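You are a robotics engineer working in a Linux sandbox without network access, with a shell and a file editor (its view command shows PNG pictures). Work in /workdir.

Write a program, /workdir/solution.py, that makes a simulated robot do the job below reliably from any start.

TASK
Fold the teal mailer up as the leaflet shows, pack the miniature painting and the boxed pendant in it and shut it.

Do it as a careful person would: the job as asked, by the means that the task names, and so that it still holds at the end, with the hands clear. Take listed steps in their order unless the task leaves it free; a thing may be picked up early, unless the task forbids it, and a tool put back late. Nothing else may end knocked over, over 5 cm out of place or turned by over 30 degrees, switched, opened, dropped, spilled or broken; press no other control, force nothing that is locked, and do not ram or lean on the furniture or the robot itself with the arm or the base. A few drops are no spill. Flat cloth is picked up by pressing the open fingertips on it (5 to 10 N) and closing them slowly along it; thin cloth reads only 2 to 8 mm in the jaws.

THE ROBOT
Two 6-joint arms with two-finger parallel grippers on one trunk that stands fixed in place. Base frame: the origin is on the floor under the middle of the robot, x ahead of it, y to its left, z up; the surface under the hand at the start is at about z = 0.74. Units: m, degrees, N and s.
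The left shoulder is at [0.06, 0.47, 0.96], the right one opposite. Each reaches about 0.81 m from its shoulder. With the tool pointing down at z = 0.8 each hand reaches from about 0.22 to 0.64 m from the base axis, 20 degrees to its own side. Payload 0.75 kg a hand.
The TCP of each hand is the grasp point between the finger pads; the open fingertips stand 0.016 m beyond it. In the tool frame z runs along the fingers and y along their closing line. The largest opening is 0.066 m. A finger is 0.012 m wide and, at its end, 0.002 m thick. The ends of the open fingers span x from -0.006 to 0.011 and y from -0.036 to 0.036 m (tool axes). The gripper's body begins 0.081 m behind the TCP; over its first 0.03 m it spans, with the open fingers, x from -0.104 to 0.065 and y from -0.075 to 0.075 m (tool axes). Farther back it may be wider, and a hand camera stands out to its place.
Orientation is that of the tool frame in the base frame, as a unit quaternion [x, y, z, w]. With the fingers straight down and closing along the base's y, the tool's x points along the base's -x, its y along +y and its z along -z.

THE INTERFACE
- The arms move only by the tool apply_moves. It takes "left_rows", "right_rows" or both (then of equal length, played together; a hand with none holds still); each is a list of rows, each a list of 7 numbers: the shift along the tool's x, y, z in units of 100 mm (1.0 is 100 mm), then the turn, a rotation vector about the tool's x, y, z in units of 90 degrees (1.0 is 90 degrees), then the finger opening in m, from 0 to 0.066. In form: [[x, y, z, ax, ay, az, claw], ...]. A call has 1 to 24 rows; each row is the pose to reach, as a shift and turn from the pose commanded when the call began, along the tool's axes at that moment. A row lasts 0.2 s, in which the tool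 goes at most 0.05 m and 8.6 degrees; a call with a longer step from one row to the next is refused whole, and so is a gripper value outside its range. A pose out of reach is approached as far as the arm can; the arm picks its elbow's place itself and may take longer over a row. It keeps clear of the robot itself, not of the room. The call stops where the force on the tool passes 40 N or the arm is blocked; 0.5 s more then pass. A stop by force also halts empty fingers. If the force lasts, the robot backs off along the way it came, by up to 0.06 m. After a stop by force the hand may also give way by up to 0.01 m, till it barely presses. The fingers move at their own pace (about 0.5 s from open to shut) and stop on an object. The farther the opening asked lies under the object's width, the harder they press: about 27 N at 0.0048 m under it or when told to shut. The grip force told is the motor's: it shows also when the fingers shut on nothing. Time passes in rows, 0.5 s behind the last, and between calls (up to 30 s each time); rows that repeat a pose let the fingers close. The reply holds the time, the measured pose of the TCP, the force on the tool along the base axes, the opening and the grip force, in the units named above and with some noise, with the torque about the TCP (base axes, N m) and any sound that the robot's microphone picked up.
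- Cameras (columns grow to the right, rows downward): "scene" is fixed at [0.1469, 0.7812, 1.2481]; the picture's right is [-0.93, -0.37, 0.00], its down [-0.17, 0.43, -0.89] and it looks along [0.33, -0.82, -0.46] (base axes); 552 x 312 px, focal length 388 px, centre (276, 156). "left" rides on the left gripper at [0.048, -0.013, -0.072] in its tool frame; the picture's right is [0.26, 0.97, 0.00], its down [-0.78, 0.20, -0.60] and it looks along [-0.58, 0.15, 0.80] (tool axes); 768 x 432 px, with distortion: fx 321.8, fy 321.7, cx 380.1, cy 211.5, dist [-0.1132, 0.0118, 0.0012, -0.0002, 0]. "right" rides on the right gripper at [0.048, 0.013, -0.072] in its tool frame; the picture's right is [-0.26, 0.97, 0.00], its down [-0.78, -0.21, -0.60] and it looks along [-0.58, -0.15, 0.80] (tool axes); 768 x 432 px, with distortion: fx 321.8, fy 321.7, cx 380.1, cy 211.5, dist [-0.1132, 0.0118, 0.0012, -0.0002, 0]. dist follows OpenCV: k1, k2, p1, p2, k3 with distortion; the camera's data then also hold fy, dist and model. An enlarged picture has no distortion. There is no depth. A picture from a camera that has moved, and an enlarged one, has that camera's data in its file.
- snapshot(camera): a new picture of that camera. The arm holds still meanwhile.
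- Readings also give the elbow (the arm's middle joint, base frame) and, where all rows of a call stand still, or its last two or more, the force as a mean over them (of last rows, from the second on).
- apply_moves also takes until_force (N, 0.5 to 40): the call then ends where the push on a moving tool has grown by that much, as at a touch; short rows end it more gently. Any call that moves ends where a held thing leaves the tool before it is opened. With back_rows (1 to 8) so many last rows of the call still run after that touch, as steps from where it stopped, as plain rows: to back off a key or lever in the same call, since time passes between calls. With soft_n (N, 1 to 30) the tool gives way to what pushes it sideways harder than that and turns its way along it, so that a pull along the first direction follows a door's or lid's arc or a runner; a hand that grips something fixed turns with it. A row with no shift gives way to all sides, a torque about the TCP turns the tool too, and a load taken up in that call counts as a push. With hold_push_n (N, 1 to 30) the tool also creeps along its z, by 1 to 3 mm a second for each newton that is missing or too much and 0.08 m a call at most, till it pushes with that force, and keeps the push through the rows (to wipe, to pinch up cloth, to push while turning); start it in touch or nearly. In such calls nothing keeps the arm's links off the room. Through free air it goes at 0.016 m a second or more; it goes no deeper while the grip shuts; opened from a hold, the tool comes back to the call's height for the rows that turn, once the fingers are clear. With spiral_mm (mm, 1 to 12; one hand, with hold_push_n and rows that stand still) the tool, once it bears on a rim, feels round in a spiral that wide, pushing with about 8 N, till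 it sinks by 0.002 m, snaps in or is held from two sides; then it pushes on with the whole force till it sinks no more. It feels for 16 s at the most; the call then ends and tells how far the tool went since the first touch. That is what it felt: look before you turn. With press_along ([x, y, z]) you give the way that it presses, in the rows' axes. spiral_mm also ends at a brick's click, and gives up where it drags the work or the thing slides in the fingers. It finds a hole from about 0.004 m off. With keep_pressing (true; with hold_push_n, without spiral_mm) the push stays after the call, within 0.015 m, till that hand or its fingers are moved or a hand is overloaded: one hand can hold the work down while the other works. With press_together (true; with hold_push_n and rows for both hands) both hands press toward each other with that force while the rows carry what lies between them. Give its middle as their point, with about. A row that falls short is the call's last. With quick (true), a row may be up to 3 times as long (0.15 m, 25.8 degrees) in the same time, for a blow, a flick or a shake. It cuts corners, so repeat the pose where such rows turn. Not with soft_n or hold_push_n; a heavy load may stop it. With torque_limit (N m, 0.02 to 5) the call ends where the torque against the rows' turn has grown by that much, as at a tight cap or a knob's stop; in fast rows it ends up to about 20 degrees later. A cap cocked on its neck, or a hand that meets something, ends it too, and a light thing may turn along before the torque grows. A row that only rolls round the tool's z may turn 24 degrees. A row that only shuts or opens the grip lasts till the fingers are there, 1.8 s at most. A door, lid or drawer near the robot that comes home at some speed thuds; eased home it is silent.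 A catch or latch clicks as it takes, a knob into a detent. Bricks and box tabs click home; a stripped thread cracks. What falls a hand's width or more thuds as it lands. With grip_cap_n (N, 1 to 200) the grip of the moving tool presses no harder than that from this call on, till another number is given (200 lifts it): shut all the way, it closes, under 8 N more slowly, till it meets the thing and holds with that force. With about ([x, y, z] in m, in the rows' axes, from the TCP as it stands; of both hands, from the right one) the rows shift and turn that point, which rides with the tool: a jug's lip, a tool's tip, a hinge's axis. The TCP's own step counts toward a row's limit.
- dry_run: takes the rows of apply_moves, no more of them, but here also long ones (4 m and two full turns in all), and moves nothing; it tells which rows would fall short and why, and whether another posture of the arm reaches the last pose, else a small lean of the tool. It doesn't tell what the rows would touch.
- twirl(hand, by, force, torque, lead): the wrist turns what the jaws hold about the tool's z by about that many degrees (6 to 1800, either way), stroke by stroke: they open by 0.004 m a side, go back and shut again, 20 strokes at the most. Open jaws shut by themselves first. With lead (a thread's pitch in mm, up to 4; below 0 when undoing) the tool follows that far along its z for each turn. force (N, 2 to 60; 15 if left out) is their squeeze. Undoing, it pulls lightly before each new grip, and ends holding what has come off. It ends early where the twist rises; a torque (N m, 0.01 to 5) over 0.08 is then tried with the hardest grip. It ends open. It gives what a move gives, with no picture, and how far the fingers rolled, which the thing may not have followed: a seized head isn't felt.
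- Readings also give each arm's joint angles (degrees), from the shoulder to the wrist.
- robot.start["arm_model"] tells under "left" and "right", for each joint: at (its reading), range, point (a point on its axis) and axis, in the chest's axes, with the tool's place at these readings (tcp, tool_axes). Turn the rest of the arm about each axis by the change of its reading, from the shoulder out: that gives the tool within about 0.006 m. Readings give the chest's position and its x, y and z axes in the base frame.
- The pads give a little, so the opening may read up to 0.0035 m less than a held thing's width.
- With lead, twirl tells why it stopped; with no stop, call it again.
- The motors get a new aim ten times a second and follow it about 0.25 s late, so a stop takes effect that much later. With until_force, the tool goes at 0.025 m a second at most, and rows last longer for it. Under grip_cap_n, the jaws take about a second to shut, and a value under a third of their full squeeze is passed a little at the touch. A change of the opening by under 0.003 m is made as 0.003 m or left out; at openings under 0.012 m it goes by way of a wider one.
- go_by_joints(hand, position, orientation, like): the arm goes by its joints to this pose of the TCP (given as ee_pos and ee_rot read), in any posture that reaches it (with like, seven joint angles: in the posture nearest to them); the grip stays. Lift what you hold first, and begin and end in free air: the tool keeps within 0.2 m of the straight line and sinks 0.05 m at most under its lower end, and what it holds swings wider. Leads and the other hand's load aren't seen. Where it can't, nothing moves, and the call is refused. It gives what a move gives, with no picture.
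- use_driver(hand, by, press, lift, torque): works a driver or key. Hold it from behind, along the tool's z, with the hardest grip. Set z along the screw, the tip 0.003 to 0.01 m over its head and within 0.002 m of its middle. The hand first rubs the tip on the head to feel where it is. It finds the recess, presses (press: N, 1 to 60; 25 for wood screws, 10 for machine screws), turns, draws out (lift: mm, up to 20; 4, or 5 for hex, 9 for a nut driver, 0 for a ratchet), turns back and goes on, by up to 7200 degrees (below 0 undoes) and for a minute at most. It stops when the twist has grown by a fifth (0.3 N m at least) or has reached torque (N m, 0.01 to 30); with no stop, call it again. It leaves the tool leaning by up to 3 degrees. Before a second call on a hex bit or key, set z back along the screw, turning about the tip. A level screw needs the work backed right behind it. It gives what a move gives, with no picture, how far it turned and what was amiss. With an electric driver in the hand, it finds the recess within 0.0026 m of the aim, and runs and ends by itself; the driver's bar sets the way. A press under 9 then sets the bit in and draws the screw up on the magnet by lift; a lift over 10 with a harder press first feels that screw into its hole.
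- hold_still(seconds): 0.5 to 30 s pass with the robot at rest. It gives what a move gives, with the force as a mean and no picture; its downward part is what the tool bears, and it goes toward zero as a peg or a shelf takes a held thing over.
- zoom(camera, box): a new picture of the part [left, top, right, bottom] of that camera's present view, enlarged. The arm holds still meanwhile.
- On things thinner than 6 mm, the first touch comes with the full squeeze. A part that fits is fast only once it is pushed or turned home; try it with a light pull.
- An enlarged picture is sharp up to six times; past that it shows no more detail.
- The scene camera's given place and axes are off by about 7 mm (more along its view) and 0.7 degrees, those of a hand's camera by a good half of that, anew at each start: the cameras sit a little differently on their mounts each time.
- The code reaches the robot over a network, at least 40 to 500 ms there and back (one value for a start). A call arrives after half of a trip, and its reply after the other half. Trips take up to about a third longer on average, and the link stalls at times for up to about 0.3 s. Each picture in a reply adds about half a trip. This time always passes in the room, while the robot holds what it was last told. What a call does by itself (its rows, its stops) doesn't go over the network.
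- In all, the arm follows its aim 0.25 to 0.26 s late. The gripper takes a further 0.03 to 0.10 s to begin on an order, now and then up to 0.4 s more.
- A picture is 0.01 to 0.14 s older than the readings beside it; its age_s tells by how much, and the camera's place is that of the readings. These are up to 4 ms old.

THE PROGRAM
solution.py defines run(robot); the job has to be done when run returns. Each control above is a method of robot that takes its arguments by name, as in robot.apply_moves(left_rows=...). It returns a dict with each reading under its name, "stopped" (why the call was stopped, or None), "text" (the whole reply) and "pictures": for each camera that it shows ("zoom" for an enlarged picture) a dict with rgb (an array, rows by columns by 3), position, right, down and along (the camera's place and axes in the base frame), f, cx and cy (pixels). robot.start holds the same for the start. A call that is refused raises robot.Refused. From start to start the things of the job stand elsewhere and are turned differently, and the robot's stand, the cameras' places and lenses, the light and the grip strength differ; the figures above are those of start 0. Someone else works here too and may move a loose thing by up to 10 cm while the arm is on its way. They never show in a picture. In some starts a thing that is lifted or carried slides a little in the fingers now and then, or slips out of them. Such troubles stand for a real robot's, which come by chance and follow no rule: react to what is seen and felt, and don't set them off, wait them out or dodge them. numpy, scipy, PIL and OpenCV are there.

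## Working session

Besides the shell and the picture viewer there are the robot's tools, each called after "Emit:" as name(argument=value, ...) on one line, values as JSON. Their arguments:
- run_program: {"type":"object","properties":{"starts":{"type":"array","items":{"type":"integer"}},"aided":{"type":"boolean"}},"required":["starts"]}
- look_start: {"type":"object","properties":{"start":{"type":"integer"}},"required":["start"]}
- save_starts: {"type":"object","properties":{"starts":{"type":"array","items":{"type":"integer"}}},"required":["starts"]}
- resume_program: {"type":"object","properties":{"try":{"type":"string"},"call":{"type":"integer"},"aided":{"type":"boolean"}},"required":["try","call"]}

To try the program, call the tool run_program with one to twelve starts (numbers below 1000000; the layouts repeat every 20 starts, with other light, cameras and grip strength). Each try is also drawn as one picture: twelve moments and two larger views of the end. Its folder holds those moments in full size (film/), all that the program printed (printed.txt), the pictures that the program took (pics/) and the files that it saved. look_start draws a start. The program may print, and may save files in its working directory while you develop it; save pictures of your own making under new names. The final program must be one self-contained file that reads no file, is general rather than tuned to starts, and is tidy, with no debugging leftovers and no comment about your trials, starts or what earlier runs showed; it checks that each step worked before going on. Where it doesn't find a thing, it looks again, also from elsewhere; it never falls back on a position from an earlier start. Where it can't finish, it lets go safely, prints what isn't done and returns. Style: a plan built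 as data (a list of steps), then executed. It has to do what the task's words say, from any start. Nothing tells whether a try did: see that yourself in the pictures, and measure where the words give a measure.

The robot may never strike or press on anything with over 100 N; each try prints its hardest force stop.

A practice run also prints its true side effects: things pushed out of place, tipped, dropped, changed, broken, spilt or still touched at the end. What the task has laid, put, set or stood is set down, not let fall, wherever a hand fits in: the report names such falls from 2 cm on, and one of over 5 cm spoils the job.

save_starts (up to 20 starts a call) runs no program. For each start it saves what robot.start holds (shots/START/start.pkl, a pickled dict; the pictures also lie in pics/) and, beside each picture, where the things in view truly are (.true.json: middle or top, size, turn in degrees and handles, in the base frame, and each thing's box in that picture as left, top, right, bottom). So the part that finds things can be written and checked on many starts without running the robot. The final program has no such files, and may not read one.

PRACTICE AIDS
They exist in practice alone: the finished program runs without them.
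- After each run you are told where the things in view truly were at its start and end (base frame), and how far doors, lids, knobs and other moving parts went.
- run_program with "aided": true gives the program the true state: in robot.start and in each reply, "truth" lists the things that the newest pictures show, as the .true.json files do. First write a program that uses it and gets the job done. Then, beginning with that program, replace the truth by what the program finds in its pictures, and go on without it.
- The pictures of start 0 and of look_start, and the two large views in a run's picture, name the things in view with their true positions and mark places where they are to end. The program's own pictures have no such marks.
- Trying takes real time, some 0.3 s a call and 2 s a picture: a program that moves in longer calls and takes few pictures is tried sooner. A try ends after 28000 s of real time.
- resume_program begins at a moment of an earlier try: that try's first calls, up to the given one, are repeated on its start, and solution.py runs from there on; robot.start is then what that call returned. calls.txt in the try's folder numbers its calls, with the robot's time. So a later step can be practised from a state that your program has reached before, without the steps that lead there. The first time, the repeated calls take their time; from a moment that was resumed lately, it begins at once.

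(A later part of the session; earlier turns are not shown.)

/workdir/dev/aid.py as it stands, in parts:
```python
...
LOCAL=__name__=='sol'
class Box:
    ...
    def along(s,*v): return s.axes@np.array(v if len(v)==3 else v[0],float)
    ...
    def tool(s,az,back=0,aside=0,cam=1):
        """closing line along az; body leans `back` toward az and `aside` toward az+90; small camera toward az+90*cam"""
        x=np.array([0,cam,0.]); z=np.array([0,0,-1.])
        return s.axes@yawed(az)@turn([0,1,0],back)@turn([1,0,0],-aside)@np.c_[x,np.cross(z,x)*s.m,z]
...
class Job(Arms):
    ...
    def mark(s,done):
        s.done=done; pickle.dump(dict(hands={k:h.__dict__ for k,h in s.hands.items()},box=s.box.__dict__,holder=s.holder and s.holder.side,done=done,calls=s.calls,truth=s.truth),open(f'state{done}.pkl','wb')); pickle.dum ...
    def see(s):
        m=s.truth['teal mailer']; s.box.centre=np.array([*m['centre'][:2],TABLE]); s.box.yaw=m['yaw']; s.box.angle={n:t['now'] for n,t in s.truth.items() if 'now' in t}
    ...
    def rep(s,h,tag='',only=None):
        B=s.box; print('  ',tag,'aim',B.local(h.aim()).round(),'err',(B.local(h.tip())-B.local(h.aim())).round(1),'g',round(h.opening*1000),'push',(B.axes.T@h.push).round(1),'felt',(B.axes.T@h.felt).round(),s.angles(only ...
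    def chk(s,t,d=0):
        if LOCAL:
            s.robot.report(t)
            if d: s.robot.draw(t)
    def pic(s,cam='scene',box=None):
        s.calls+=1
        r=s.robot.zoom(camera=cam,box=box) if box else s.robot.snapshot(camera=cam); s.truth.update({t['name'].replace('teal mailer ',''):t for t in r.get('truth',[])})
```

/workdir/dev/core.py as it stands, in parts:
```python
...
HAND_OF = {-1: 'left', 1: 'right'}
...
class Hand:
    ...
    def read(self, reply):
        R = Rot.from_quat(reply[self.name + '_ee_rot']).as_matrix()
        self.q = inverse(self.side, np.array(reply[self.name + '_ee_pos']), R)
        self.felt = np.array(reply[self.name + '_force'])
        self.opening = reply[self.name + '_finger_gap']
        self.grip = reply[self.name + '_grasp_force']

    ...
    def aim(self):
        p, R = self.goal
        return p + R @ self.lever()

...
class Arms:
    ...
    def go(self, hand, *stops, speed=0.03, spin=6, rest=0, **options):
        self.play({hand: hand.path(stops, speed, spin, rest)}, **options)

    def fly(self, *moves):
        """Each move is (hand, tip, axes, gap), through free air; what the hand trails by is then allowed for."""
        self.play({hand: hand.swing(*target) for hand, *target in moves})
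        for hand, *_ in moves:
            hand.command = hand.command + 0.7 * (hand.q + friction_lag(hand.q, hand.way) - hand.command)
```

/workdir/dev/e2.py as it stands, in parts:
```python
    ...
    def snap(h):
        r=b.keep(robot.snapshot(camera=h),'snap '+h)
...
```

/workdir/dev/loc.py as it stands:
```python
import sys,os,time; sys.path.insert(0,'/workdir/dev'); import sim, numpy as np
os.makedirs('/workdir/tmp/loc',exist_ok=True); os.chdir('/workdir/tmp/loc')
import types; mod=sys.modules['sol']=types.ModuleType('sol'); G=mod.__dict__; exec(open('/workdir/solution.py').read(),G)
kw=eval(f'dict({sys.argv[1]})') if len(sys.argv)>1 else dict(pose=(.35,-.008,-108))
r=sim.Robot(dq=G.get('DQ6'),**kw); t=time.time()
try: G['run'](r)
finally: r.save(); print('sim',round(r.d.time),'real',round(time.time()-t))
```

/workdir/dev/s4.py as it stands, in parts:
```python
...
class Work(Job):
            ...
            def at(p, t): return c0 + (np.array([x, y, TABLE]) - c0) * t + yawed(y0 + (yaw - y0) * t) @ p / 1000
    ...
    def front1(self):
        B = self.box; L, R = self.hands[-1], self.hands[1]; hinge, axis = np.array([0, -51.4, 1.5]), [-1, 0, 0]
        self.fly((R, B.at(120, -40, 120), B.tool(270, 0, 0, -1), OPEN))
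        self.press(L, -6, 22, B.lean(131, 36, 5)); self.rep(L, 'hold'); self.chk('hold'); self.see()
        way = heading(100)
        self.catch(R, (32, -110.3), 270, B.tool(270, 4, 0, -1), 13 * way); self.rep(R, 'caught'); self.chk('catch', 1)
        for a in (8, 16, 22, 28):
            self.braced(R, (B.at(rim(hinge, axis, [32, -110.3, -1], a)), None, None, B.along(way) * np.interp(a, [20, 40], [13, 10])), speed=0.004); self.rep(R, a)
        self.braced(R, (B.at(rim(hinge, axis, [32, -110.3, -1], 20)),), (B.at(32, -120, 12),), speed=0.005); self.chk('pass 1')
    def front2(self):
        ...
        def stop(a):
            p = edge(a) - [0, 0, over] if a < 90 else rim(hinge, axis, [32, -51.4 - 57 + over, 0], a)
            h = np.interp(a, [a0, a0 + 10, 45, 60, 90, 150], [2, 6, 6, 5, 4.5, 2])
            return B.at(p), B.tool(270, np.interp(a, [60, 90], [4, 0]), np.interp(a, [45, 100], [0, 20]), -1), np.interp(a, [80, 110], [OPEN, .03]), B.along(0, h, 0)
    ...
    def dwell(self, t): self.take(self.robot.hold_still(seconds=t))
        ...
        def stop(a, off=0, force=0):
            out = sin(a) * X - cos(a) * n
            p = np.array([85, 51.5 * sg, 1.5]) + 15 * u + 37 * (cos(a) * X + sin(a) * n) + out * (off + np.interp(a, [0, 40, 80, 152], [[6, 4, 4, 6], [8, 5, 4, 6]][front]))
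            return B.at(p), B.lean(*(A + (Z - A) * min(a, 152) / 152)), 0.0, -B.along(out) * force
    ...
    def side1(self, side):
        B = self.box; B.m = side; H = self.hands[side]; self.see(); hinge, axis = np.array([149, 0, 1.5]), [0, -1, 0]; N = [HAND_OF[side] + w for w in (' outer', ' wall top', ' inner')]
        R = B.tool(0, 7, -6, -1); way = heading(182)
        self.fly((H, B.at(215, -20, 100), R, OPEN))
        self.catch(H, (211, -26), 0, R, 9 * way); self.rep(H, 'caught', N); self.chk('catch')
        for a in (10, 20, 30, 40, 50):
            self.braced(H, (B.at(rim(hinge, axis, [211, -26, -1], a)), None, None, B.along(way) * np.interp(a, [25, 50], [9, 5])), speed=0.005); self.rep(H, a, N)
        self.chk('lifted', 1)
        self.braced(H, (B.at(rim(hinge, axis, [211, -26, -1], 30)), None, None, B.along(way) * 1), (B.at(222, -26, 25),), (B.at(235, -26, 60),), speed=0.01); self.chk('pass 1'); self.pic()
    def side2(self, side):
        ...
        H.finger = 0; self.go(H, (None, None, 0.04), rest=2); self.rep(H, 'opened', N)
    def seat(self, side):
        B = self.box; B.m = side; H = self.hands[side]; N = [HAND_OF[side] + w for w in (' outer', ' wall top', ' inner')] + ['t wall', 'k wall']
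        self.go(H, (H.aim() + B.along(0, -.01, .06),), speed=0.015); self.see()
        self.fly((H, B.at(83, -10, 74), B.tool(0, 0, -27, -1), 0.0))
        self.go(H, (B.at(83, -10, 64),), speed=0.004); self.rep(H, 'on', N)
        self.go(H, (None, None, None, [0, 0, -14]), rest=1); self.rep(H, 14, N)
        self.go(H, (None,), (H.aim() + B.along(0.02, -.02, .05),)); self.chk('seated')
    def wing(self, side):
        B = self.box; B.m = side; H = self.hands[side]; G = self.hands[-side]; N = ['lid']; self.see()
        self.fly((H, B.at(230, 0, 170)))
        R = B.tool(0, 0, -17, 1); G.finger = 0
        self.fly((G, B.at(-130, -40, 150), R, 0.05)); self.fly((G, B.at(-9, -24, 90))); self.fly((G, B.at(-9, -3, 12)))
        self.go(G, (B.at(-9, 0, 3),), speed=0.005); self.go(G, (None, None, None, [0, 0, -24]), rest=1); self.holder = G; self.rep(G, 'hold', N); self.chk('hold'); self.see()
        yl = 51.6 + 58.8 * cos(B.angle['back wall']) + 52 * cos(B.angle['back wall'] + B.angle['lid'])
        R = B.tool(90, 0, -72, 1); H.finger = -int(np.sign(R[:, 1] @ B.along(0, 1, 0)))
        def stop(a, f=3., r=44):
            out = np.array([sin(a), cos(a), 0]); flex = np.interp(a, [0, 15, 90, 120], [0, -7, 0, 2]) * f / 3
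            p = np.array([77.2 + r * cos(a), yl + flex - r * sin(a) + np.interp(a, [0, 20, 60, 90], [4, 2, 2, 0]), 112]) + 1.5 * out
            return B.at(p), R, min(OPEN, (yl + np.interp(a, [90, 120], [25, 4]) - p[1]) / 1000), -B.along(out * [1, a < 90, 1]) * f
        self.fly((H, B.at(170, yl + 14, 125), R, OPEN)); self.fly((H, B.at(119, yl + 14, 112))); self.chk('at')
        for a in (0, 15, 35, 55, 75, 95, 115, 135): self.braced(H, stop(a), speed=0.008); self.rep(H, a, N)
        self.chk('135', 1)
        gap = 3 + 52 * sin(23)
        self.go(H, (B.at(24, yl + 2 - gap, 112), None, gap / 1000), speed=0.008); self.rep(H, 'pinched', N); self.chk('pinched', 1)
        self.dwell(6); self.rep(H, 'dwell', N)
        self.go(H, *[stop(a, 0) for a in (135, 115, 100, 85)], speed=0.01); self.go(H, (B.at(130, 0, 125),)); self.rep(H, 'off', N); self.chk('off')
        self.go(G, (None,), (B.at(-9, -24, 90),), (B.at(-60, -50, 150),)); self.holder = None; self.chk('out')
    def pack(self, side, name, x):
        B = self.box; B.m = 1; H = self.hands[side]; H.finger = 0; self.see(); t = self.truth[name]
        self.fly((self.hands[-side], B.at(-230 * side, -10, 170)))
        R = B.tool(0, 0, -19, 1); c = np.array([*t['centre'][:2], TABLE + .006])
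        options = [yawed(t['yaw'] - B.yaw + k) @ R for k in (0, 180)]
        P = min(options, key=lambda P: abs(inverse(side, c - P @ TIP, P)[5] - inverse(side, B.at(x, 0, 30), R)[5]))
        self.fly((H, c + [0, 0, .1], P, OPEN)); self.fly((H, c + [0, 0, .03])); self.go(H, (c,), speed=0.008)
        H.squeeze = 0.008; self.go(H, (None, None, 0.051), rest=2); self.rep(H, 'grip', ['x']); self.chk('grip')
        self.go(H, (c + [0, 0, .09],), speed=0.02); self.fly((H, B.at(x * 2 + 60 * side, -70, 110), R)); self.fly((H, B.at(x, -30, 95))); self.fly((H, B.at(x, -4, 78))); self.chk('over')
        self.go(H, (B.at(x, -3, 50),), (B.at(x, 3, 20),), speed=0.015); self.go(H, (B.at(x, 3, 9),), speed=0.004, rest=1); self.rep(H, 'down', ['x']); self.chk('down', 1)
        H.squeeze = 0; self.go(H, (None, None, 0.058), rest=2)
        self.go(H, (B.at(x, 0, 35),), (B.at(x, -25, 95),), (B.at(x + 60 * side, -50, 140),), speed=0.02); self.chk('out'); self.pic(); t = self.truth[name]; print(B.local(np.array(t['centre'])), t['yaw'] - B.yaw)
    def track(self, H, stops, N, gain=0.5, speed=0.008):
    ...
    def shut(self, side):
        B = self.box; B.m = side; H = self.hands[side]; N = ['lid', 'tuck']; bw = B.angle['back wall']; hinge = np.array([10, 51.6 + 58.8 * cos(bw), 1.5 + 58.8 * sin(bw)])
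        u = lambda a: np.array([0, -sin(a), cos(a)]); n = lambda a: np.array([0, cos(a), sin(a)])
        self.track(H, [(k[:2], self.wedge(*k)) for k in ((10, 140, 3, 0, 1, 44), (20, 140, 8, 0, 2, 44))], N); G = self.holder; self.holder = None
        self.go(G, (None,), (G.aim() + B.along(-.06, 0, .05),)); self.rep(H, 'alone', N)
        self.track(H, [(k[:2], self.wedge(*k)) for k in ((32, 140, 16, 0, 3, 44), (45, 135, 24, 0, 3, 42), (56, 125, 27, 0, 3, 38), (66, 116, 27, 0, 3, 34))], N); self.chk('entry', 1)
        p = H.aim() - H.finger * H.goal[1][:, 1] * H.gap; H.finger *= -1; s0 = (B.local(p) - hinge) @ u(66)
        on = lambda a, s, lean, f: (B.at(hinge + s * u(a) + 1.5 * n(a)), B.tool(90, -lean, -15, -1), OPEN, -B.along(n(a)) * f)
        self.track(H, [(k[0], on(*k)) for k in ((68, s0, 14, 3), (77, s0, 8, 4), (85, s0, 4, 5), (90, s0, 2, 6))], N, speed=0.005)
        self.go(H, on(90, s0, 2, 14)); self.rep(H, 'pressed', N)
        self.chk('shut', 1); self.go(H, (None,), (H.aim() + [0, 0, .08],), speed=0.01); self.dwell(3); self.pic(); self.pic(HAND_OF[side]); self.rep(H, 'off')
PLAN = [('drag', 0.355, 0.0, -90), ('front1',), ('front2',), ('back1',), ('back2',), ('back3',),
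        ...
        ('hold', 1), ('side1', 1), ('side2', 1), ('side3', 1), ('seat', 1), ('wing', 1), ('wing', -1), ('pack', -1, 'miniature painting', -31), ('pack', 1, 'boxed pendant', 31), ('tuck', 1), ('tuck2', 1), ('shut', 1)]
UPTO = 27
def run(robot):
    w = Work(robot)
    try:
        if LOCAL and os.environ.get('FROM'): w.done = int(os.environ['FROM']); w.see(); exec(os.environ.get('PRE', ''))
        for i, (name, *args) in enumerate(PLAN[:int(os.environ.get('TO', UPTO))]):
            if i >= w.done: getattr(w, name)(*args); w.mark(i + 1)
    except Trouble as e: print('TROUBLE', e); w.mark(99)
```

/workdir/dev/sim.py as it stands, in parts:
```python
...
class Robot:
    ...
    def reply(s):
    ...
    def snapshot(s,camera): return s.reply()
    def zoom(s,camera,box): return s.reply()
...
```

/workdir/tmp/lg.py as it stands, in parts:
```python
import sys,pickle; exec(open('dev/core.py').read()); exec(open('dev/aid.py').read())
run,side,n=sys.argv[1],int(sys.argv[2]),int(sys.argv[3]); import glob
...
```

View /workdir/tmp/m.png

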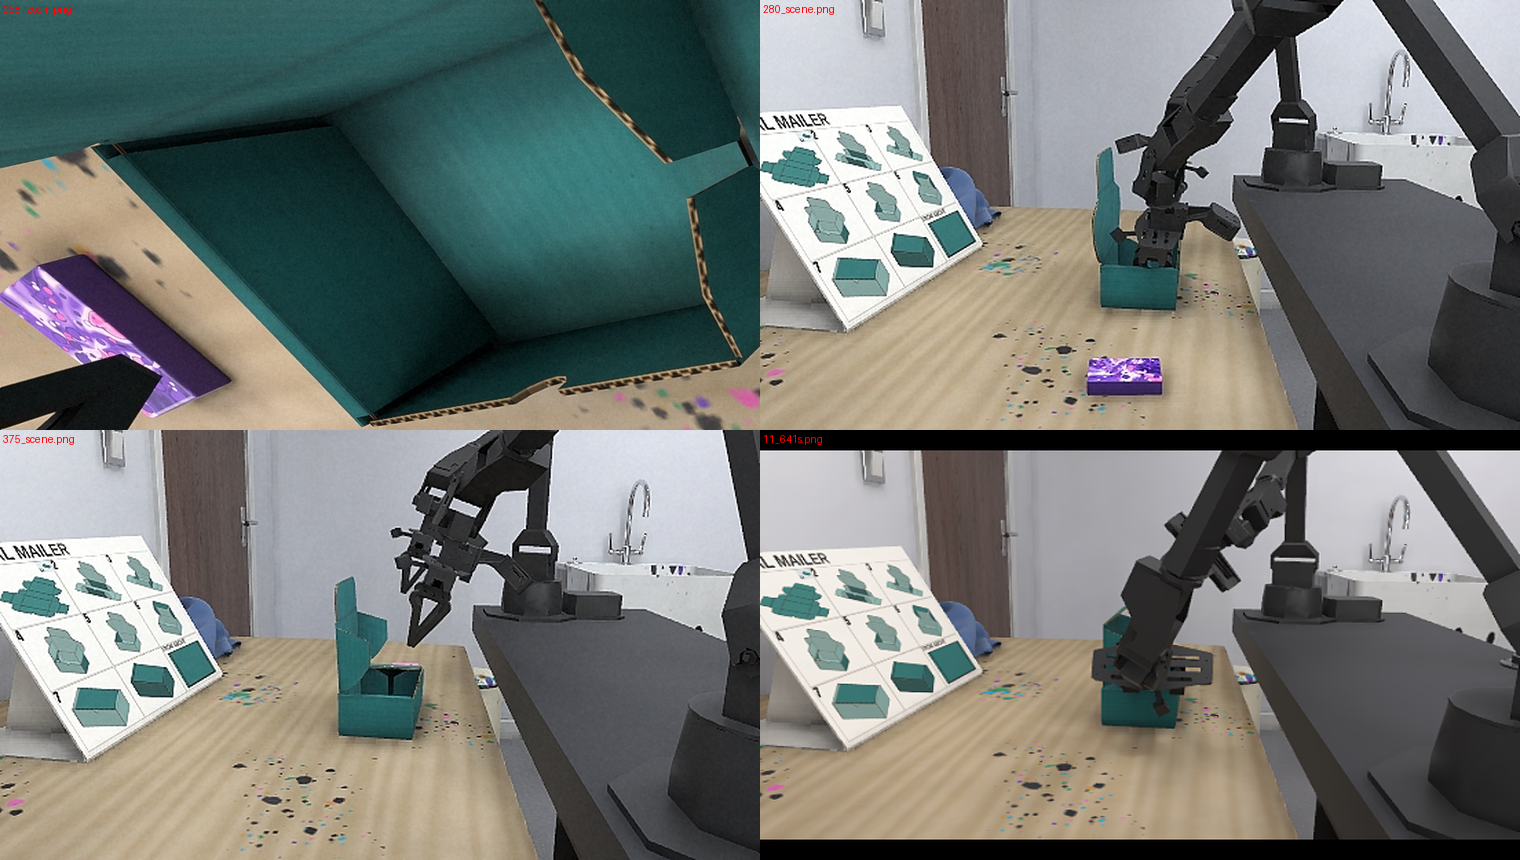

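```bash
cd /workdir; python3 - <<'E'
s=open('dev/s4.py').read()
a=s.index("    def seat(self, side):"); b=s.index("    def wing(self, side):")
s=s[:a]+'''    def seat(self, side):
        B = self.box; B.m = side; H = self.hands[side]; N = [HAND_OF[side] + w for w in (' outer', ' wall top', ' inner')] + ['t wall', 'k wall']
        self.go(H, (H.aim() + B.along(0, -.01, .06),), speed=0.015); self.see()
        self.fly((H, B.at(83, -8, 76), B.tool(90, -20, 0, 1), 0.0)); self.snap('preseat')
        self.go(H, (B.at(83, -4, 64),), speed=0.004); self.rep(H, 'on', N)
        for f in (10, 16, 22):
            self.go(H, (None, None, None, [0, 0, -f]), rest=1); self.rep(H, f, N)
            if 'click' in self.reply['text']: break
        self.go(H, (None,), (H.aim() + B.along(0.02, -.02, .05),)); self.chk('seated')
'''+s[b:]
s=s.replace('''        self.go(H, (B.at(24, yl + 2 - gap, 112), None, gap / 1000), speed=0.008); self.rep(H, 'pinched', N); self.chk('pinched', 1)
        self.dwell(6); self.rep(H, 'dwell', N)
        self.go(H, *[stop(a, 0) for a in (135, 115, 100, 85)], speed=0.01); self.go''','''        self.go(H, (B.at(24, yl + 2 - gap, 112), None, gap / 1000), speed=0.008); self.rep(H, 'pinched', N)
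        self.go(H, (B.at(26, yl - 6, 112), None, 0.007), speed=0.005, rest=2); self.rep(H, 'pinched', N); self.chk('pinched', 1)
        self.dwell(6 if side > 0 else 2); self.rep(H, 'dwell', N)
        self.go(H, (B.at(24, yl + 2 - gap, 112), None, gap / 1000), speed=0.008)
        for a in (135, 115, 100, 85): self.go(H, stop(a, 0), speed=0.01); self.rep(H, a, N)
        self.go''')
s=s.replace("getattr(w, name)(*args); w.mark(i + 1)","getattr(w, name)(*args); w.snap(f'{i + 1}'); w.mark(i + 1)").replace("UPTO = 27","UPTO = 29")
s=s.replace("; self.pic(); self.pic(HAND_OF[side]); self.rep(H, 'off')","; self.rep(H, 'off')").replace("self.chk('out'); self.pic(); t =","self.chk('out'); t =").replace("self.chk('pass 1'); self.pic()","self.chk('pass 1')")
open('dev/s4.py','w').write(s)
s=open('dev/aid.py').read()
s+='''    def snap(s,tag):
        if LOCAL: return
        P=s.reply.get('pictures',{}); out=dict(q={k:h.q for k,h in s.hands.items()},opening={k:h.opening for k,h in s.hands.items()},pics={}); T={}
        for cam in ('scene','left','right'):
            s.calls+=1; r=s.robot.zoom(camera=cam,box=[170,60,450,260]) if cam=='scene' else s.robot.snapshot(camera=cam)
            out['pics'][cam]=next(iter(r['pictures'].values())); T.update({t['name'].replace('teal mailer ',''):t for t in r.get('truth',[])})
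        s.truth.update(T); out['truth']=dict(s.truth); out['fresh']=list(T); pickle.dump(out,open(f'snap{tag}.pkl','wb'))
'''
open('dev/aid.py','w').write(s)
E
cat dev/core.py dev/aid.py dev/s4.py > solution.py
SOFT=.9 FROM=21 TO=23 PRE="w.fly((w.hands[1],w.box.at(90,-4,90),w.box.tool(0,0,-23,-1),.04)); w.go(w.hands[1],(w.box.at(90,-4,11),))" python3 dev/loc.py "pose=(.36,0,-91),angles={'front wall':88,'back wall':88,'ear':90,'outer wall':90,'wall top':90,'inner wall':90}" | cut -c1-200
```

```text
   on aim [83. -4. 64.] err [ 0.1  0.2 -0.2] g -1 push [0. 0. 0.] felt [0. 0. 0.] [360.   0.] y-91 t0 bw=88 fw=88 lwt=90 riw=90 row=90 rwt=90
   10 aim [83. -4. 64.] err [ 0.4 -0.  -1.7] g -1 push [  0.   0. -10.] felt [-0. -1.  8.] [360.   0.] y-91 t0 bw=88 fw=88 lwt=90 riw=90 row=90 rwt=91
   16 aim [83. -4. 64.] err [ 0.4 -0.1 -1.7] g -1 push [  0.   0. -16.] felt [-0. -1. 14.] [360.   0.] y-91 t0 bw=88 fw=88 lwt=90 riw=90 row=90 rwt=91
   22 aim [83. -4. 64.] err [ 0.5 -0.1 -1.8] g -1 push [  0.   0. -22.] felt [-0. -1. 20.] [360.   0.] y-91 t0 bw=88 fw=88 lwt=90 riw=89 row=90 rwt=91
    seated touch ['r:front wall', 'r:right wall top'] near ['right d405|right lid wing 3', 'right d405|lid 3', 'right d405|tuck flap 4', 'right cam|front wall 12', 'right cam|right outer wall 14'] 
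== step 22 done, call 9, t 14 [360.   0.] y-91 t0 bw=88 fw=88 lbe=90 lfe=90 liw=90 low=90 lwt=90 rbe=90 rfe=90 riw=90 row=90 rwt=90
   hold aim [-9. -0.  3.] err [ 1.  -0.1  1.7] g 50 push [  0.   0. -24.] felt [-0. -1. 27.] [361.  -0.] y-91 t0 
    hold touch ['l:base'] near ['left cam|lid 17'] 
    at touch ['l:base'] near ['left cam|lid 17'] 
   0 aim [121.  61. 112.] err [-3.8 -6.8  0.5] g 19 push [ 0. -3.  0.] felt [-0.  0.  0.] [361.  -0.] y-91 t0 
   15 aim [120.  41. 112.] err [-1.2 -2.3  0.6] g 39 push [-0.8 -2.9  0. ] felt [ 0.  2. -1.] [361.  -0.] y-91 t0 l=6 rlw=11
   35 aim [114.  29. 112.] err [2.8 2.9 1. ] g 52 push [-1.7 -2.5  0. ] felt [ 3.  3. -0.] [360.  -0.] y-91 t0 l=8 rlw=18
   55 aim [104.  19. 112.] err [4.1 5.  1.5] g 61 push [-2.5 -1.7  0. ] felt [4. 3. 0.] [360.  -0.] y-91 t0 l=9 rlw=31
   75 aim [ 90.  13. 112.] err [5.1 6.9 1.3] g 66 push [-2.9 -0.8  0. ] felt [5. 2. 1.] [360.  -0.] y-91 t0 l=8 rlw=56
   95 aim [ 75.  12. 112.] err [4.  6.  2.3] g 65 push [-3.  0.  0.] felt [5. 0. 2.] [360.  -0.] y-91 t0 l=5 rlw=94
   115 aim [ 60.  17. 112.] err [ 2.8  2.9 -0.1] g 46 push [-2.7  0.   0. ] felt [ 4. -0.  0.] [360.  -0.] y-91 t0 rlw=122
   135 aim [ 47.  25. 112.] err [ 0.  -1.6 -0.4] g 34 push [-2.1  0.   0. ] felt [ 3. -1.  0.] [360.  -0.] y-91 t0 l=-4 rlw=141
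    135 touch ['l:base', 'r:right lid wing'] near ['left cam|lid 5', 'left rail|right lid wing 6'] 
   pinched aim [ 24.  34. 112.] err [-2.2 -5.3 -1.7] g 24 push [0. 0. 0.] felt [ 0. -2. -0.] [360.  -0.] y-91 t0 l=-3 rlw=156
   pinched aim [ 26.  50. 112.] err [-3.6 -5.3 -0.6] g 7 push [0. 0. 0.] felt [-1. -1. -0.] [360.  -0.] y-91 t0 l=-2 rlw=175
    pinched touch ['l:base', 'r:right lid wing', 'r:lid'] near ['right cam|tuck flap 4', 'right cam|lid 11', 'left cam|lid 13', 'right cam|right lid wing 13'] 
   dwell aim [ 26.  50. 112.] err [-3.5 -5.3 -0.6] g 7 push [0. 0. 0.] felt [-1. -1. -0.] [360.  -0.] y-91 t0 l=-2 rlw=175
   135 aim [ 47.  23. 112.] err [-4.1 -6.4  2.5] g 37 push [0. 0. 0.] felt [-1. -1.  0.] [360.  -0.] y-91 t0 l=-4 rlw=137
   115 aim [ 60.  15. 112.] err [0.9 0.4 1.5] g 48 push [0. 0. 0.] felt [ 0. -1.  0.] [360.  -0.] y-91 t0 l=-2 rlw=120
   100 aim [ 71.  12. 112.] err [1.2 1.8 1.8] g 62 push [0. 0. 0.] felt [0. 0. 0.] [360.  -0.] y-91 t0 rlw=105
   85 aim [ 83.  12. 112.] err [1.2 1.8 1.7] g 66 push [0. 0. 0.] felt [0. 0. 0.] [360.  -0.] y-91 t0 rlw=105
   off aim [130.  -0. 125.] err [1.6 2.1 1. ] g 66 push [0. 0. 0.] felt [0. 0. 0.] [360.  -0.] y-91 t0 rlw=105
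    off touch ['l:base', 'r:right lid wing', 'r:lid'] near ['right cam|tuck flap 5', 'left rail|right lid wing 8', 'left cam|lid 11', 'right cam|lid 12', 'right cam|right lid wing 14'] 
    out touch ['l:base'] near ['left rail|right lid wing 8', 'left cam|lid 11'] 
== step 23 done, call 36, t 59 [361.  -1.] y-91 t0 bw=92 fw=88 lbe=90 lfe=90 liw=90 low=90 lwt=87 rbe=90 rfe=90 riw=90 rlw=105 row=90 rwt=87
sim 59 real 3
```

```bash
cd /workdir; python3 - <<'E'
s=open('dev/s4.py').read()
s=s.replace("""        self.go(H, (H.aim() + B.along(0, -.01, .06),), speed=0.015); self.see()
        self.fly((H, B.at(83, -8, 76), B.tool(90, -20, 0, 1), 0.0)); self.snap('preseat')""","""        self.chk('pre'); self.go(H, (B.at(88, -8, 45),), (B.at(90, -25, 80),), speed=0.015); self.see(); self.chk('up')
        self.fly((H, B.at(90, -20, 80), B.tool(90, -22, 0, 1), 0.0)); self.fly((H, B.at(83, -5, 76))); self.snap('preseat')""")
open('dev/s4.py','w').write(s)
E
cat dev/core.py dev/aid.py dev/s4.py > solution.py
SOFT=.9 FROM=21 TO=22 PRE="w.fly((w.hands[1],w.box.at(90,-4,90),w.box.tool(0,0,-23,-1),.04)); w.go(w.hands[1],(w.box.at(90,-4,11),))" python3 dev/loc.py "pose=(.36,0,-91),angles={'front wall':88,'back wall':88,'ear':90,'outer wall':90,'wall top':90,'inner wall':90}" | cut -c1-200; cp runs/038_start6/state17.pkl state.pkl
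```

```text
    pre touch ['r:front wall'] near ['right d405|right lid wing 3', 'right d405|lid 3', 'right d405|tuck flap 4', 'right cam|front wall 12', 'right cam|right outer wall 14'] 
    up touch [] near ['right d405|lid 3', 'right d405|tuck flap 4', 'right d405|right lid wing 16', 'right cam|front wall 17', 'right cam|right outer wall 19'] 
   on aim [83. -4. 64.] err [-0.9  0.5  0.2] g -1 push [0. 0. 0.] felt [0. 0. 0.] [360.   0.] y-91 t0 bw=88 fw=88 lwt=90 riw=90 row=90 rwt=90
   10 aim [83. -4. 64.] err [-0.  -0.  -1.6] g -1 push [  0.   0. -10.] felt [-0.  0.  8.] [360.   0.] y-91 t0 bw=88 fw=88 lwt=90 riw=90 row=90 rwt=91
   16 aim [83. -4. 64.] err [-0.  -0.  -1.7] g -1 push [  0.   0. -16.] felt [-0. -0. 14.] [360.   0.] y-91 t0 bw=88 fw=88 lwt=90 riw=90 row=90 rwt=91
   22 aim [83. -4. 64.] err [ 0.  -0.  -1.8] g -1 push [  0.   0. -22.] felt [-0. -0. 20.] [360.   0.] y-91 t0 bw=88 fw=88 lwt=90 riw=89 row=90 rwt=91
    seated touch ['r:right wall top'] near [] {'r q5': 171.31}
== step 22 done, call 10, t 15 [360.   0.] y-91 t0 bw=88 fw=88 lbe=90 lfe=90 liw=90 low=90 lwt=90 rbe=90 rfe=90 riw=90 row=90 rwt=90
sim 15 real 1
```

Emit:
resume_program(try="038_start6", call=208, aided=true)

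```text
start 6: the program ran to its end; ended at 673 s after 190 calls; force stops 1, the hardest at 40 N; side effects: mailer lid is still touched; mailer flap is still touched; picture: runs/041_start6/film.png
truly, at the start (base frame, m): teal mailer middle [0.35, -0.008, 0.741], turned -108.0 degrees; miniature painting middle [0.365, 0.304, 0.748], turned -84.0 degrees; teal mailer inside top [0.354, -0.009, 0.743], turned -108.0 degrees; boxed pendant middle [0.338, -0.267, 0.749], turned -91.0 degrees; teal mailer right wall top middle [0.303, -0.152, 0.741], turned to -0.0 degrees (shut 90.0, open 0.0); teal mailer right outer wall middle [0.314, -0.12, 0.741], turned to -0.0 degrees (shut 90.0, open 0.0); teal mailer right inner wall middle [0.293, -0.182, 0.741], turned to -0.0 degrees (shut 90.0, open 0.0); teal mailer right back ear middle [0.392, -0.135, 0.741], turned to 0.0 degrees (shut 90.0, open 0.0); teal mailer right front ear middle [0.241, -0.085, 0.741], turned to -0.0 degrees (shut 90.0, open 0.0); teal mailer right lid wing middle [0.472, -0.152, 0.741], turned to 0.0 degrees (shut 90.0, open 0.0); teal mailer back wall middle [0.428, -0.034, 0.741], turned to -0.0 degrees (shut 90.0, open 0.0); teal mailer left front ear middle [0.308, 0.119, 0.741], turned to -0.0 degrees (shut 90.0, open 0.0); teal mailer front wall middle [0.274, 0.017, 0.741], turned to 0.0 degrees (shut 90.0, open 0.0); teal mailer left wall top middle [0.398, 0.135, 0.741], turned to -0.0 degrees (shut 90.0, open 0.0); teal mailer left inner wall middle [0.408, 0.165, 0.741], turned to -0.0 degrees (shut 90.0, open 0.0); teal mailer left outer wall middle [0.387, 0.104, 0.741], turned to -0.0 degrees (shut 90.0, open 0.0)
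truly, at the end (base frame, m): teal mailer middle [0.383, 0.001, 0.741], turned -84.0 degrees; miniature painting middle [0.381, 0.04, 0.751], turned -82.0 degrees; boxed pendant middle [0.39, -0.024, 0.752], turned -86.0 degrees; teal mailer tuck flap middle [0.393, 0.002, 0.881], turned to 115.8 degrees (shut 90.0, open 0.0); teal mailer left wall top middle [0.373, 0.085, 0.8], turned to 94.7 degrees (shut 90.0, open 0.0); teal mailer left front ear middle [0.344, 0.082, 0.77], turned to 89.4 degrees (shut 90.0, open 0.0); teal mailer left outer wall middle [0.373, 0.089, 0.771], turned to 89.5 degrees (shut 90.0, open 0.0); teal mailer left inner wall middle [0.374, 0.081, 0.771], turned to 84.6 degrees (shut 90.0, open 0.0); teal mailer lid middle [0.424, 0.005, 0.849], turned to 15.5 degrees (shut 90.0, open 0.0); teal mailer left lid wing middle [0.396, 0.076, 0.844], turned to 98.2 degrees (shut 90.0, open 0.0); teal mailer right lid wing middle [0.412, -0.069, 0.844], turned to 101.9 degrees (shut 90.0, open 0.0); teal mailer front wall middle [0.331, -0.005, 0.771], turned to 88.9 degrees (shut 90.0, open 0.0); teal mailer back wall middle [0.435, 0.006, 0.771], turned to 88.0 degrees (shut 90.0, open 0.0); teal mailer right inner wall middle [0.394, -0.104, 0.796], turned to 63.7 degrees (shut 90.0, open 0.0); teal mailer right back ear middle [0.422, -0.081, 0.77], turned to 88.5 degrees (shut 90.0, open 0.0); teal mailer right front ear middle [0.363, -0.088, 0.77], turned to 87.3 degrees (shut 90.0, open 0.0)
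truly, parts that move: teal mailer right wall top turns from 90 (shut) to 0 (open) degrees: -0 at the start, -0 to 98.3 on the way, 56.6 at the end; teal mailer right outer wall turns from 90 (shut) to 0 (open) degrees: -0 at the start, -0 to 90.4 on the way, 40.4 at the end; teal mailer right inner wall turns from 90 (shut) to 0 (open) degrees: -0 at the start, -0.1 to 110 on the way, 63.7 at the end; teal mailer right back ear turns from 90 (shut) to 0 (open) degrees: 0 at the start, 0 to 90.4 on the way, 88.5 at the end; teal mailer right front ear turns from 90 (shut) to 0 (open) degrees: -0 at the start, -0 to 90.2 on the way, 87.3 at the end; teal mailer right lid wing turns from 90 (shut) to 0 (open) degrees: 0 at the start, 0 to 172 on the way, 101.9 at the end; teal mailer back wall turns from 90 (shut) to 0 (open) degrees: -0 at the start, -0 to 91.3 on the way, 88 at the end; teal mailer left front ear turns from 90 (shut) to 0 (open) degrees: -0 at the start, -0 to 89.5 on the way, 89.4 at the end
629  8.5918 12.    ] 0.0
== step 26 done, call 372, t 633 [363. -10.] y-93 t0 bw=89 fw=89 lbe=89 lfe=89 liw=89 llw=98 low=90 lwt=90 rbe=88 rfe=87 riw=64 rlw=102 row=40 rwt=57
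   hold aim [-79. -25.  67.] err [ 1.9  0.3 -1.3] g 28 push [  0.   0. -15.] felt [-1. -2. 17.] [363. -10.] y-93 t0 llw=98 rlw=102
   grip aim [  5.  55. 182.] err [-1.3 -1.5 -0.8] g 2 push [0. 0. 0.] felt [ 0. -0.  4.] [363. -10.] y-93 t0 llw=98 rlw=102
   30 aim [  5.  34. 178.] err [-2.5 -3.5  0.6] g 2 push [ 0.  0. -4.] felt [-9.  3.  5.] [363. -10.] y-93 t0 llw=98 l=6 rlw=102 tf=26
   60 aim [  5.  26. 169.] err [-3.2 -1.1  0.4] g 2 push [ 0.  0. -4.] felt [-1. -1.  8.] [363. -10.] y-93 t0 llw=98 l=5 rlw=102 tf=60
   87 aim [  5.  24. 159.] err [-3.5 -0.  -0.6] g 2 push [ 0.  0. -4.] felt [ 7. -2.  6.] [363. -10.] y-93 t0 llw=98 l=4 rlw=102 tf=88
   off aim [ 26. -12. 207.] err [1.7 0.8 0.3] g 20 push [0. 0. 0.] felt [-7.  3. -3.] [363. -10.] y-93 t0 llw=98 rlw=102 tf=49
== step 27 done, call 389, t 660 [363. -10.] y-93 t0 bw=90 fw=89 lbe=90 lfe=90 liw=84 llw=98 low=90 lwt=95 rbe=88 rfe=87 riw=64 rlw=102 row=40 rwt=57 tf=49
   (2, 60) aim [ 10.  13. 180.] err [-0.3 -0.7  0.9] g 66 push [ 0.   0.  -1.5] felt [-10.   9.   1.] [363. -10.] y-93 t0 llw=98 l=3 rlw=102 tf=59
   (2, 80) aim [ 10.   8. 167.] err [ 0.3 -1.3 -0.9] g 56 push [-0.2  0.2 -4.4] felt [-10.   8.   2.] [363. -10.] y-93 t0 llw=98 l=6 rlw=102 tf=77
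   (0, 100) aim [ 10.  12. 154.] err [ 0.1 -0.6 -2.1] g 45 push [-0.7  0.6 -5.3] felt [-0. -0.  7.] [363. -10.] y-93 t0 llw=98 l=5 rlw=102 tf=102
   (0, 118) aim [ 10.  15. 142.] err [-0.3 -1.2  0.6] g 39 push [-0.4  0.5 -3.4] felt [ 0.  0. 14.] [363. -10.] y-93 t0 llw=98 l=10 rlw=102 tf=116
   (0, 135) aim [ 10.  22. 133.] err [-3.6 -2.2  9.5] g 32 push [-0.8  0.9 -1.8] felt [ 3. -3. 18.] [367.  -8.] y-91 t0 llw=98 l=12 rlw=102 tf=116
   (0, 150) aim [ 10.  26. 119.] err [-6.3 -2.2 22.5] g 32 push [-1.8  1.9 -3.5] felt [10. -9. 25.] [370.  -7.] y-90 t0 llw=98 l=13 rlw=102 tf=116
NOTE ['stopped in row 3 (right hand): the force on the tool passed its limit at 40 N (the readings are from after the stop); the commanded pose is now the measured one']
TROUBLE stopped in row 3 (right hand): the force on the tool passed its limit at 40 N (the readings are from after the stop); the commanded pose is now the measured one
== step 99 done, call 398, t 673 [383.   1.] y-84 t0 bw=88 fw=89 lbe=90 lfe=89 liw=85 llw=98 low=90 lwt=95 l=16 rbe=88 rfe=87 riw=64 rlw=102 row=40 rwt=57 tf=116
```

```bash
cd /workdir; sed -n '/step 20/,/step 24/p' runs/041_start6/printed.txt | grep -v NOTE | cut -c1-200; python3 - <<'E'
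import pickle,cv2,numpy as np
S=pickle.load(open('/workdir/runs/041_start6/snappreseat.pkl','rb')); T=pickle.load(open('/workdir/runs/041_start6/snap21.pkl','rb'))
ims=[S['pics']['scene']['rgb'],S['pics']['right']['rgb'],T['pics']['right']['rgb'],T['pics']['left']['rgb']]
print([i.shape for i in ims], {k:v for k,v in S['pics']['scene'].items() if k!='rgb'})
ims=[cv2.resize(i,(768,432)) for i in ims]
cv2.imwrite('/workdir/tmp/m.png',np.vstack([np.hstack(ims[:2]),np.hstack(ims[2:])])[...,::-1])
for n in ('teal mailer','right inner wall','right wall top','right outer wall'): print(S['truth'][n])
E
```

```text
== step 20 done, call 247, t 446 [363.   2.] y-91 t0 bw=88 fw=89 lbe=89 lfe=89 liw=86 low=90 lwt=94 rbe=90 rfe=90 riw=22 row=82 rwt=5
   35 aim [82. -4. 79.] err [-0.3 -4.1 -2.2] g 12 push [-4.1  0.  -2.9] felt [ 6. -4.  5.] [363.   2.] y-91 t0 bw=88 fw=89 lwt=94 riw=26 row=90 rwt=8
   50 aim [80. -4. 75.] err [-0.9 -4.1 -1.7] g 18 push [-5.1 -0.  -6.1] felt [ 6. -5.  7.] [363.   2.] y-91 t0 bw=88 fw=89 lwt=94 riw=33 row=90 rwt=16
   70 aim [75. -4. 72.] err [-1.5 -4.  -2.6] g 24 push [-3.1 -0.  -8.5] felt [ 4. -3.  8.] [363.   2.] y-91 t0 bw=88 fw=89 lwt=94 riw=34 row=90 rwt=40
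   90 aim [71. -4. 66.] err [ 4.4 -3.9 -8.4] g 22 push [-0. -0. -9.] felt [ 5. -4.  8.] [363.   2.] y-91 t0 bw=88 fw=89 lwt=94 riw=30 row=86 rwt=90
   105 aim [68. -4. 61.] err [ 4.2 -2.1 -5.7] g 25 push [ 2.1  0.  -7.7] felt [ 5. -5.  8.] [363.   2.] y-91 t0 bw=88 fw=89 lwt=94 riw=34 row=86 rwt=88
   118 aim [65. -4. 55.] err [ 3.4 -0.7 -3.7] g 26 push [ 2.8 -0.  -5.3] felt [ 2. -4.  6.] [363.   2.] y-91 t0 bw=88 fw=89 lwt=94 riw=44 row=88 rwt=90
   133 aim [58. -4. 42.] err [ 5.   0.8 -2.8] g 34 push [ 2.4 -0.  -2.6] felt [ 3. -3.  4.] [363.   2.] y-91 t0 bw=88 fw=89 lwt=94 riw=46 row=89 rwt=98
   145 aim [55. -4. 27.] err [ 6.9  2.1 -3.2] g 33 push [ 1.6 -0.  -1.1] felt [ 6. -3.  4.] [363.  -6.] y-91 t0 bw=88 fw=89 lwt=94 riw=50 row=89 rwt=98
   152 aim [56. -4. 17.] err [ 6.3  3.6 -1.8] g 34 push [ 0.9  0.  -0.5] felt [ 8. -4.  4.] [364.  -7.] y-91 t0 bw=88 fw=89 lwt=94 riw=55 row=89 rwt=98
   squeezed aim [90. -4. 11.] err [0.8 2.1 4.5] g 8 push [0. 0. 0.] felt [-8.  4. -1.] [365.  -7.] y-92 t0 bw=88 fw=89 lwt=94 riw=110 row=90 rwt=70
   opened aim [90. -4. 11.] err [2.5 1.8 3.4] g 40 push [0. 0. 0.] felt [-5.  2. -0.] [365.  -7.] y-92 t0 bw=88 fw=89 lwt=94 riw=109 row=90 rwt=70
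== step 21 done, call 263, t 465 [365.  -7.] y-92 t0 bw=88 fw=89 lbe=89 lfe=89 liw=86 low=90 lwt=94 rbe=90 rfe=90 riw=109 row=90 rwt=70
   on aim [83. -4. 64.] err [-0.4  1.3  0.7] g 0 push [0. 0. 0.] felt [-1. -1.  3.] [365.  -7.] y-92 t0 bw=88 fw=89 lwt=94 riw=109 row=90 rwt=70
   10 aim [83. -4. 64.] err [-0.1  1.2 -0.3] g 0 push [  0.   0. -10.] felt [ 1. -0. 15.] [365.  -7.] y-92 t0 bw=88 fw=89 lwt=94 riw=108 row=90 rwt=70
   16 aim [83. -4. 64.] err [-0.1  1.2 -0.4] g 0 push [  0.   0. -16.] felt [-1. -1. 20.] [365.  -7.] y-92 t0 bw=88 fw=89 lwt=94 riw=108 row=90 rwt=70
   22 aim [83. -4. 64.] err [ 0.2  1.2 -0.4] g 0 push [  0.   0. -22.] felt [ 5. -2. 23.] [365.  -7.] y-92 t0 bw=88 fw=89 lwt=94 riw=108 row=90 rwt=71
== step 22 done, call 277, t 479 [363. -10.] y-93 t0 bw=88 fw=89 lbe=89 lfe=89 liw=86 low=90 lwt=94 rbe=90 rfe=90 riw=108 row=90 rwt=70
   hold aim [-9.  0.  3.] err [2.1 1.  0.1] g 50 push [  0.   0. -24.] felt [-7. -4. 26.] [363. -10.] y-93 t0 
   0 aim [121.  61. 112.] err [-2.9 -4.4 -2.2] g 19 push [ 0. -3.  0.] felt [-2.  7. -6.] [363. -10.] y-93 t0 l=2 rlw=4
   15 aim [120.  41. 112.] err [-0.9 -1.4 -2.6] g 40 push [-0.8 -2.9  0. ] felt [-2.  9. -8.] [363. -10.] y-93 t0 l=6 rlw=14
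   35 aim [114.  28. 112.] err [ 3.6  4.7 -1.6] g 51 push [-1.7 -2.5  0. ] felt [ 0.  9. -7.] [363. -10.] y-93 t0 l=6 rlw=22
   55 aim [104.  19. 112.] err [-1.4 -1.9 -0. ] g 62 push [-2.5 -1.7  0. ] felt [-0.  5. -4.] [363. -10.] y-93 t0 l=4 rlw=54
   75 aim [ 90.  13. 112.] err [-2.  -0.5 -0.4] g 66 push [-2.9 -0.8  0. ] felt [ 5. -5.  3.] [363. -10.] y-93 t0 l=4 rlw=77
   95 aim [ 75.  12. 112.] err [-2.6 -1.6 -0.5] g 66 push [-3. -0.  0.] felt [ 6. -4.  4.] [363. -10.] y-93 t0 rlw=102
   115 aim [ 60.  16. 112.] err [-2.5 -3.8 -0.2] g 46 push [-2.7 -0.   0. ] felt [ 4. -5.  4.] [363. -10.] y-93 t0 rlw=120
   135 aim [ 47.  25. 112.] err [-1.6 -2.5 -0.4] g 34 push [-2.1 -0.   0. ] felt [ 5. -6.  4.] [363. -10.] y-93 t0 l=-2 rlw=138
   pinched aim [ 24.  34. 112.] err [-0.1 -0.7 -1.4] g 23 push [0. 0. 0.] felt [ 4. -5.  3.] [363. -10.] y-93 t0 l=-2 rlw=156
   pinched aim [ 26.  49. 112.] err [-2.5 -4.3 -1.6] g 9 push [0. 0. 0.] felt [ 3. -6.  3.] [363. -10.] y-93 t0 rlw=172
   dwell aim [ 26.  49. 112.] err [-2.4 -3.8 -1.7] g 9 push [0. 0. 0.] felt [ 2. -4.  2.] [363. -10.] y-93 t0 rlw=172
   135 aim [ 47.  23. 112.] err [ 1.7 -0.3 -1.1] g 37 push [0. 0. 0.] felt [-4.  5. -6.] [363. -11.] y-93 t0 rlw=136
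   115 aim [ 60.  15. 112.] err [ 0.7  1.6 -1.1] g 48 push [0. 0. 0.] felt [-4.  6. -8.] [363. -11.] y-93 t0 rlw=118
   100 aim [ 71.  12. 112.] err [ 0.2  1.1 -1.5] g 61 push [0. 0. 0.] felt [-3.  5. -6.] [363. -11.] y-93 t0 rlw=103
   85 aim [ 83.  12. 112.] err [ 0.1  0.6 -1.2] g 64 push [0. 0. 0.] felt [-4.  6. -7.] [363. -11.] y-93 t0 rlw=102
   off aim [130.   0. 125.] err [ 1.6  1.4 -0.4] g 64 push [0. 0. 0.] felt [-2.  5. -6.] [363. -11.] y-93 t0 rlw=102
== step 23 done, call 306, t 522 [363. -10.] y-93 t0 bw=89 fw=89 lbe=89 lfe=89 liw=88 low=90 lwt=92 rbe=89 rfe=89 riw=63 rlw=102 row=52 rwt=55
   hold aim [-9. -0.  3.] err [1.2 1.8 0.4] g 49 push [  0.   0. -24.] felt [ 0. -0. 28.] [363. -10.] y-93 t0 rlw=102
   0 aim [121.  60. 112.] err [-2.8 -4.6 -1.1] g 19 push [-0. -3.  0.] felt [-3.  9. -7.] [363. -10.] y-93 t0 llw=4 rlw=102
   15 aim [120.  40. 112.] err [-0.6 -2.4 -1.3] g 39 push [-0.8 -2.9  0. ] felt [-2. 10. -7.] [363. -10.] y-93 t0 llw=14 l=6 rlw=102
   35 aim [114.  27. 112.] err [ 2.2  0.2 -1.6] g 52 push [-1.7 -2.5  0. ] felt [ 0.  9. -6.] [363. -10.] y-93 t0 llw=28 l=7 rlw=102
   55 aim [104.  18. 112.] err [ 1.6 -1.7 -0.7] g 62 push [-2.5 -1.7  0. ] felt [-1.  8. -6.] [363. -10.] y-93 t0 llw=51 l=6 rlw=102
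   75 aim [ 90.  12. 112.] err [-0.6 -0.2  2. ] g 66 push [-2.9 -0.8  0. ] felt [ 6. -5.  3.] [363. -10.] y-93 t0 llw=76 l=4 rlw=102
   95 aim [ 75.  11. 112.] err [-0.8 -1.3 -1.1] g 66 push [-3.  0.  0.] felt [ 6. -6.  4.] [363. -10.] y-93 t0 llw=100 rlw=102
   115 aim [ 60.  16. 112.] err [-0.4 -3.2 -0.6] g 46 push [-2.7  0.   0. ] felt [ 4. -6.  4.] [363. -10.] y-93 t0 llw=117 rlw=102
   135 aim [ 47.  24. 112.] err [ 0.9 -0.8 -1.3] g 34 push [-2.1  0.   0. ] felt [ 5. -6.  4.] [363. -10.] y-93 t0 llw=136 l=-2 rlw=102
   pinched aim [ 24.  33. 112.] err [ 3.9  2.  -1.5] g 22 push [0. 0. 0.] felt [ 6. -6.  4.] [363. -10.] y-93 t0 llw=158 rlw=102
   pinched aim [ 26.  49. 112.] err [ 1.1 -2.2 -2. ] g 9 push [0. 0. 0.] felt [ 3. -8.  3.] [363. -10.] y-93 t0 llw=172 rlw=102
   dwell aim [ 26.  49. 112.] err [ 1.1 -1.7 -2. ] g 9 push [0. 0. 0.] felt [ 4. -7.  3.] [364. -10.] y-93 t0 llw=172 rlw=102
   135 aim [ 47.  22. 112.] err [ 4.   0.6 -0.8] g 37 push [0. 0. 0.] felt [-5.  7. -6.] [364. -10.] y-93 t0 llw=134 rlw=102
   115 aim [ 60.  14. 112.] err [ 3.7  1.3 -1.9] g 48 push [0. 0. 0.] felt [-5.  7. -7.] [364. -10.] y-93 t0 llw=114 rlw=102
   100 aim [ 71.  11. 112.] err [ 3.7  1.5 -1.4] g 62 push [0. 0. 0.] felt [-5.  7. -7.] [364.  -9.] y-93 t0 llw=99 rlw=102
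   85 aim [ 83.  11. 112.] err [ 3.   0.9 -1. ] g 66 push [0. 0. 0.] felt [-4.  7. -7.] [364.  -9.] y-93 t0 llw=98 rlw=102
   off aim [130.  -0. 125.] err [ 3.   2.7 -0.8] g 66 push [0. 0. 0.] felt [-4.  7. -7.] [364.  -9.] y-93 t0 llw=98 rlw=102
== step 24 done, call 338, t 580 [364.  -9.] y-93 t0 bw=89 fw=89 lbe=89 lfe=89 liw=89 llw=98 low=90 lwt=90 rbe=89 rfe=89 riw=63 rlw=102 row=51 rwt=56
[(312, 552, 3), (432, 768, 3), (432, 768, 3), (432, 768, 3)] {'position': array([0.3123, 0.8723, 1.041 ]), 'right': array([-0.997 , -0.0777,  0.    ]), 'down': array([-0.0164,  0.2101, -0.9775]), 'along': array([ 0.0759, -0.9746, -0.2108]), 'f': 668.6, 'cx': 223.0, 'cy': 149.8, 'age_s': 0.039}
{'name': 'teal mailer', 'centre': [0.365, -0.007, 0.741], 'size': [0.176, 0.103, 0.003], 'yaw': -92.0, 'tilt': 0, 'foot_top_z': [0.74, 0.743]}
{'name': 'teal mailer right inner wall', 'centre': [0.361, -0.088, 0.774], 'handles': [[0.361, -0.088, 0.753]], 'moves': 'turns', 'axis': [-1.0, 0.04, 0.0], 'pivot': [0.361, -0.089, 0.803], 'now': 109.0, 'shut_open': [90.0, 0.0]}
{'name': 'teal mailer right wall top', 'centre': [0.361, -0.092, 0.802], 'moves': 'turns', 'axis': [-1.0, 0.04, 0.0], 'pivot': [0.361, -0.095, 0.801], 'now': 69.8, 'shut_open': [90.0, 0.0]}
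{'name': 'teal mailer right outer wall', 'centre': [0.361, -0.095, 0.771], 'moves': 'turns', 'axis': [-1.0, 0.04, 0.0], 'pivot': [0.361, -0.095, 0.741], 'now': 89.8, 'shut_open': [90.0, 0.0]}
```

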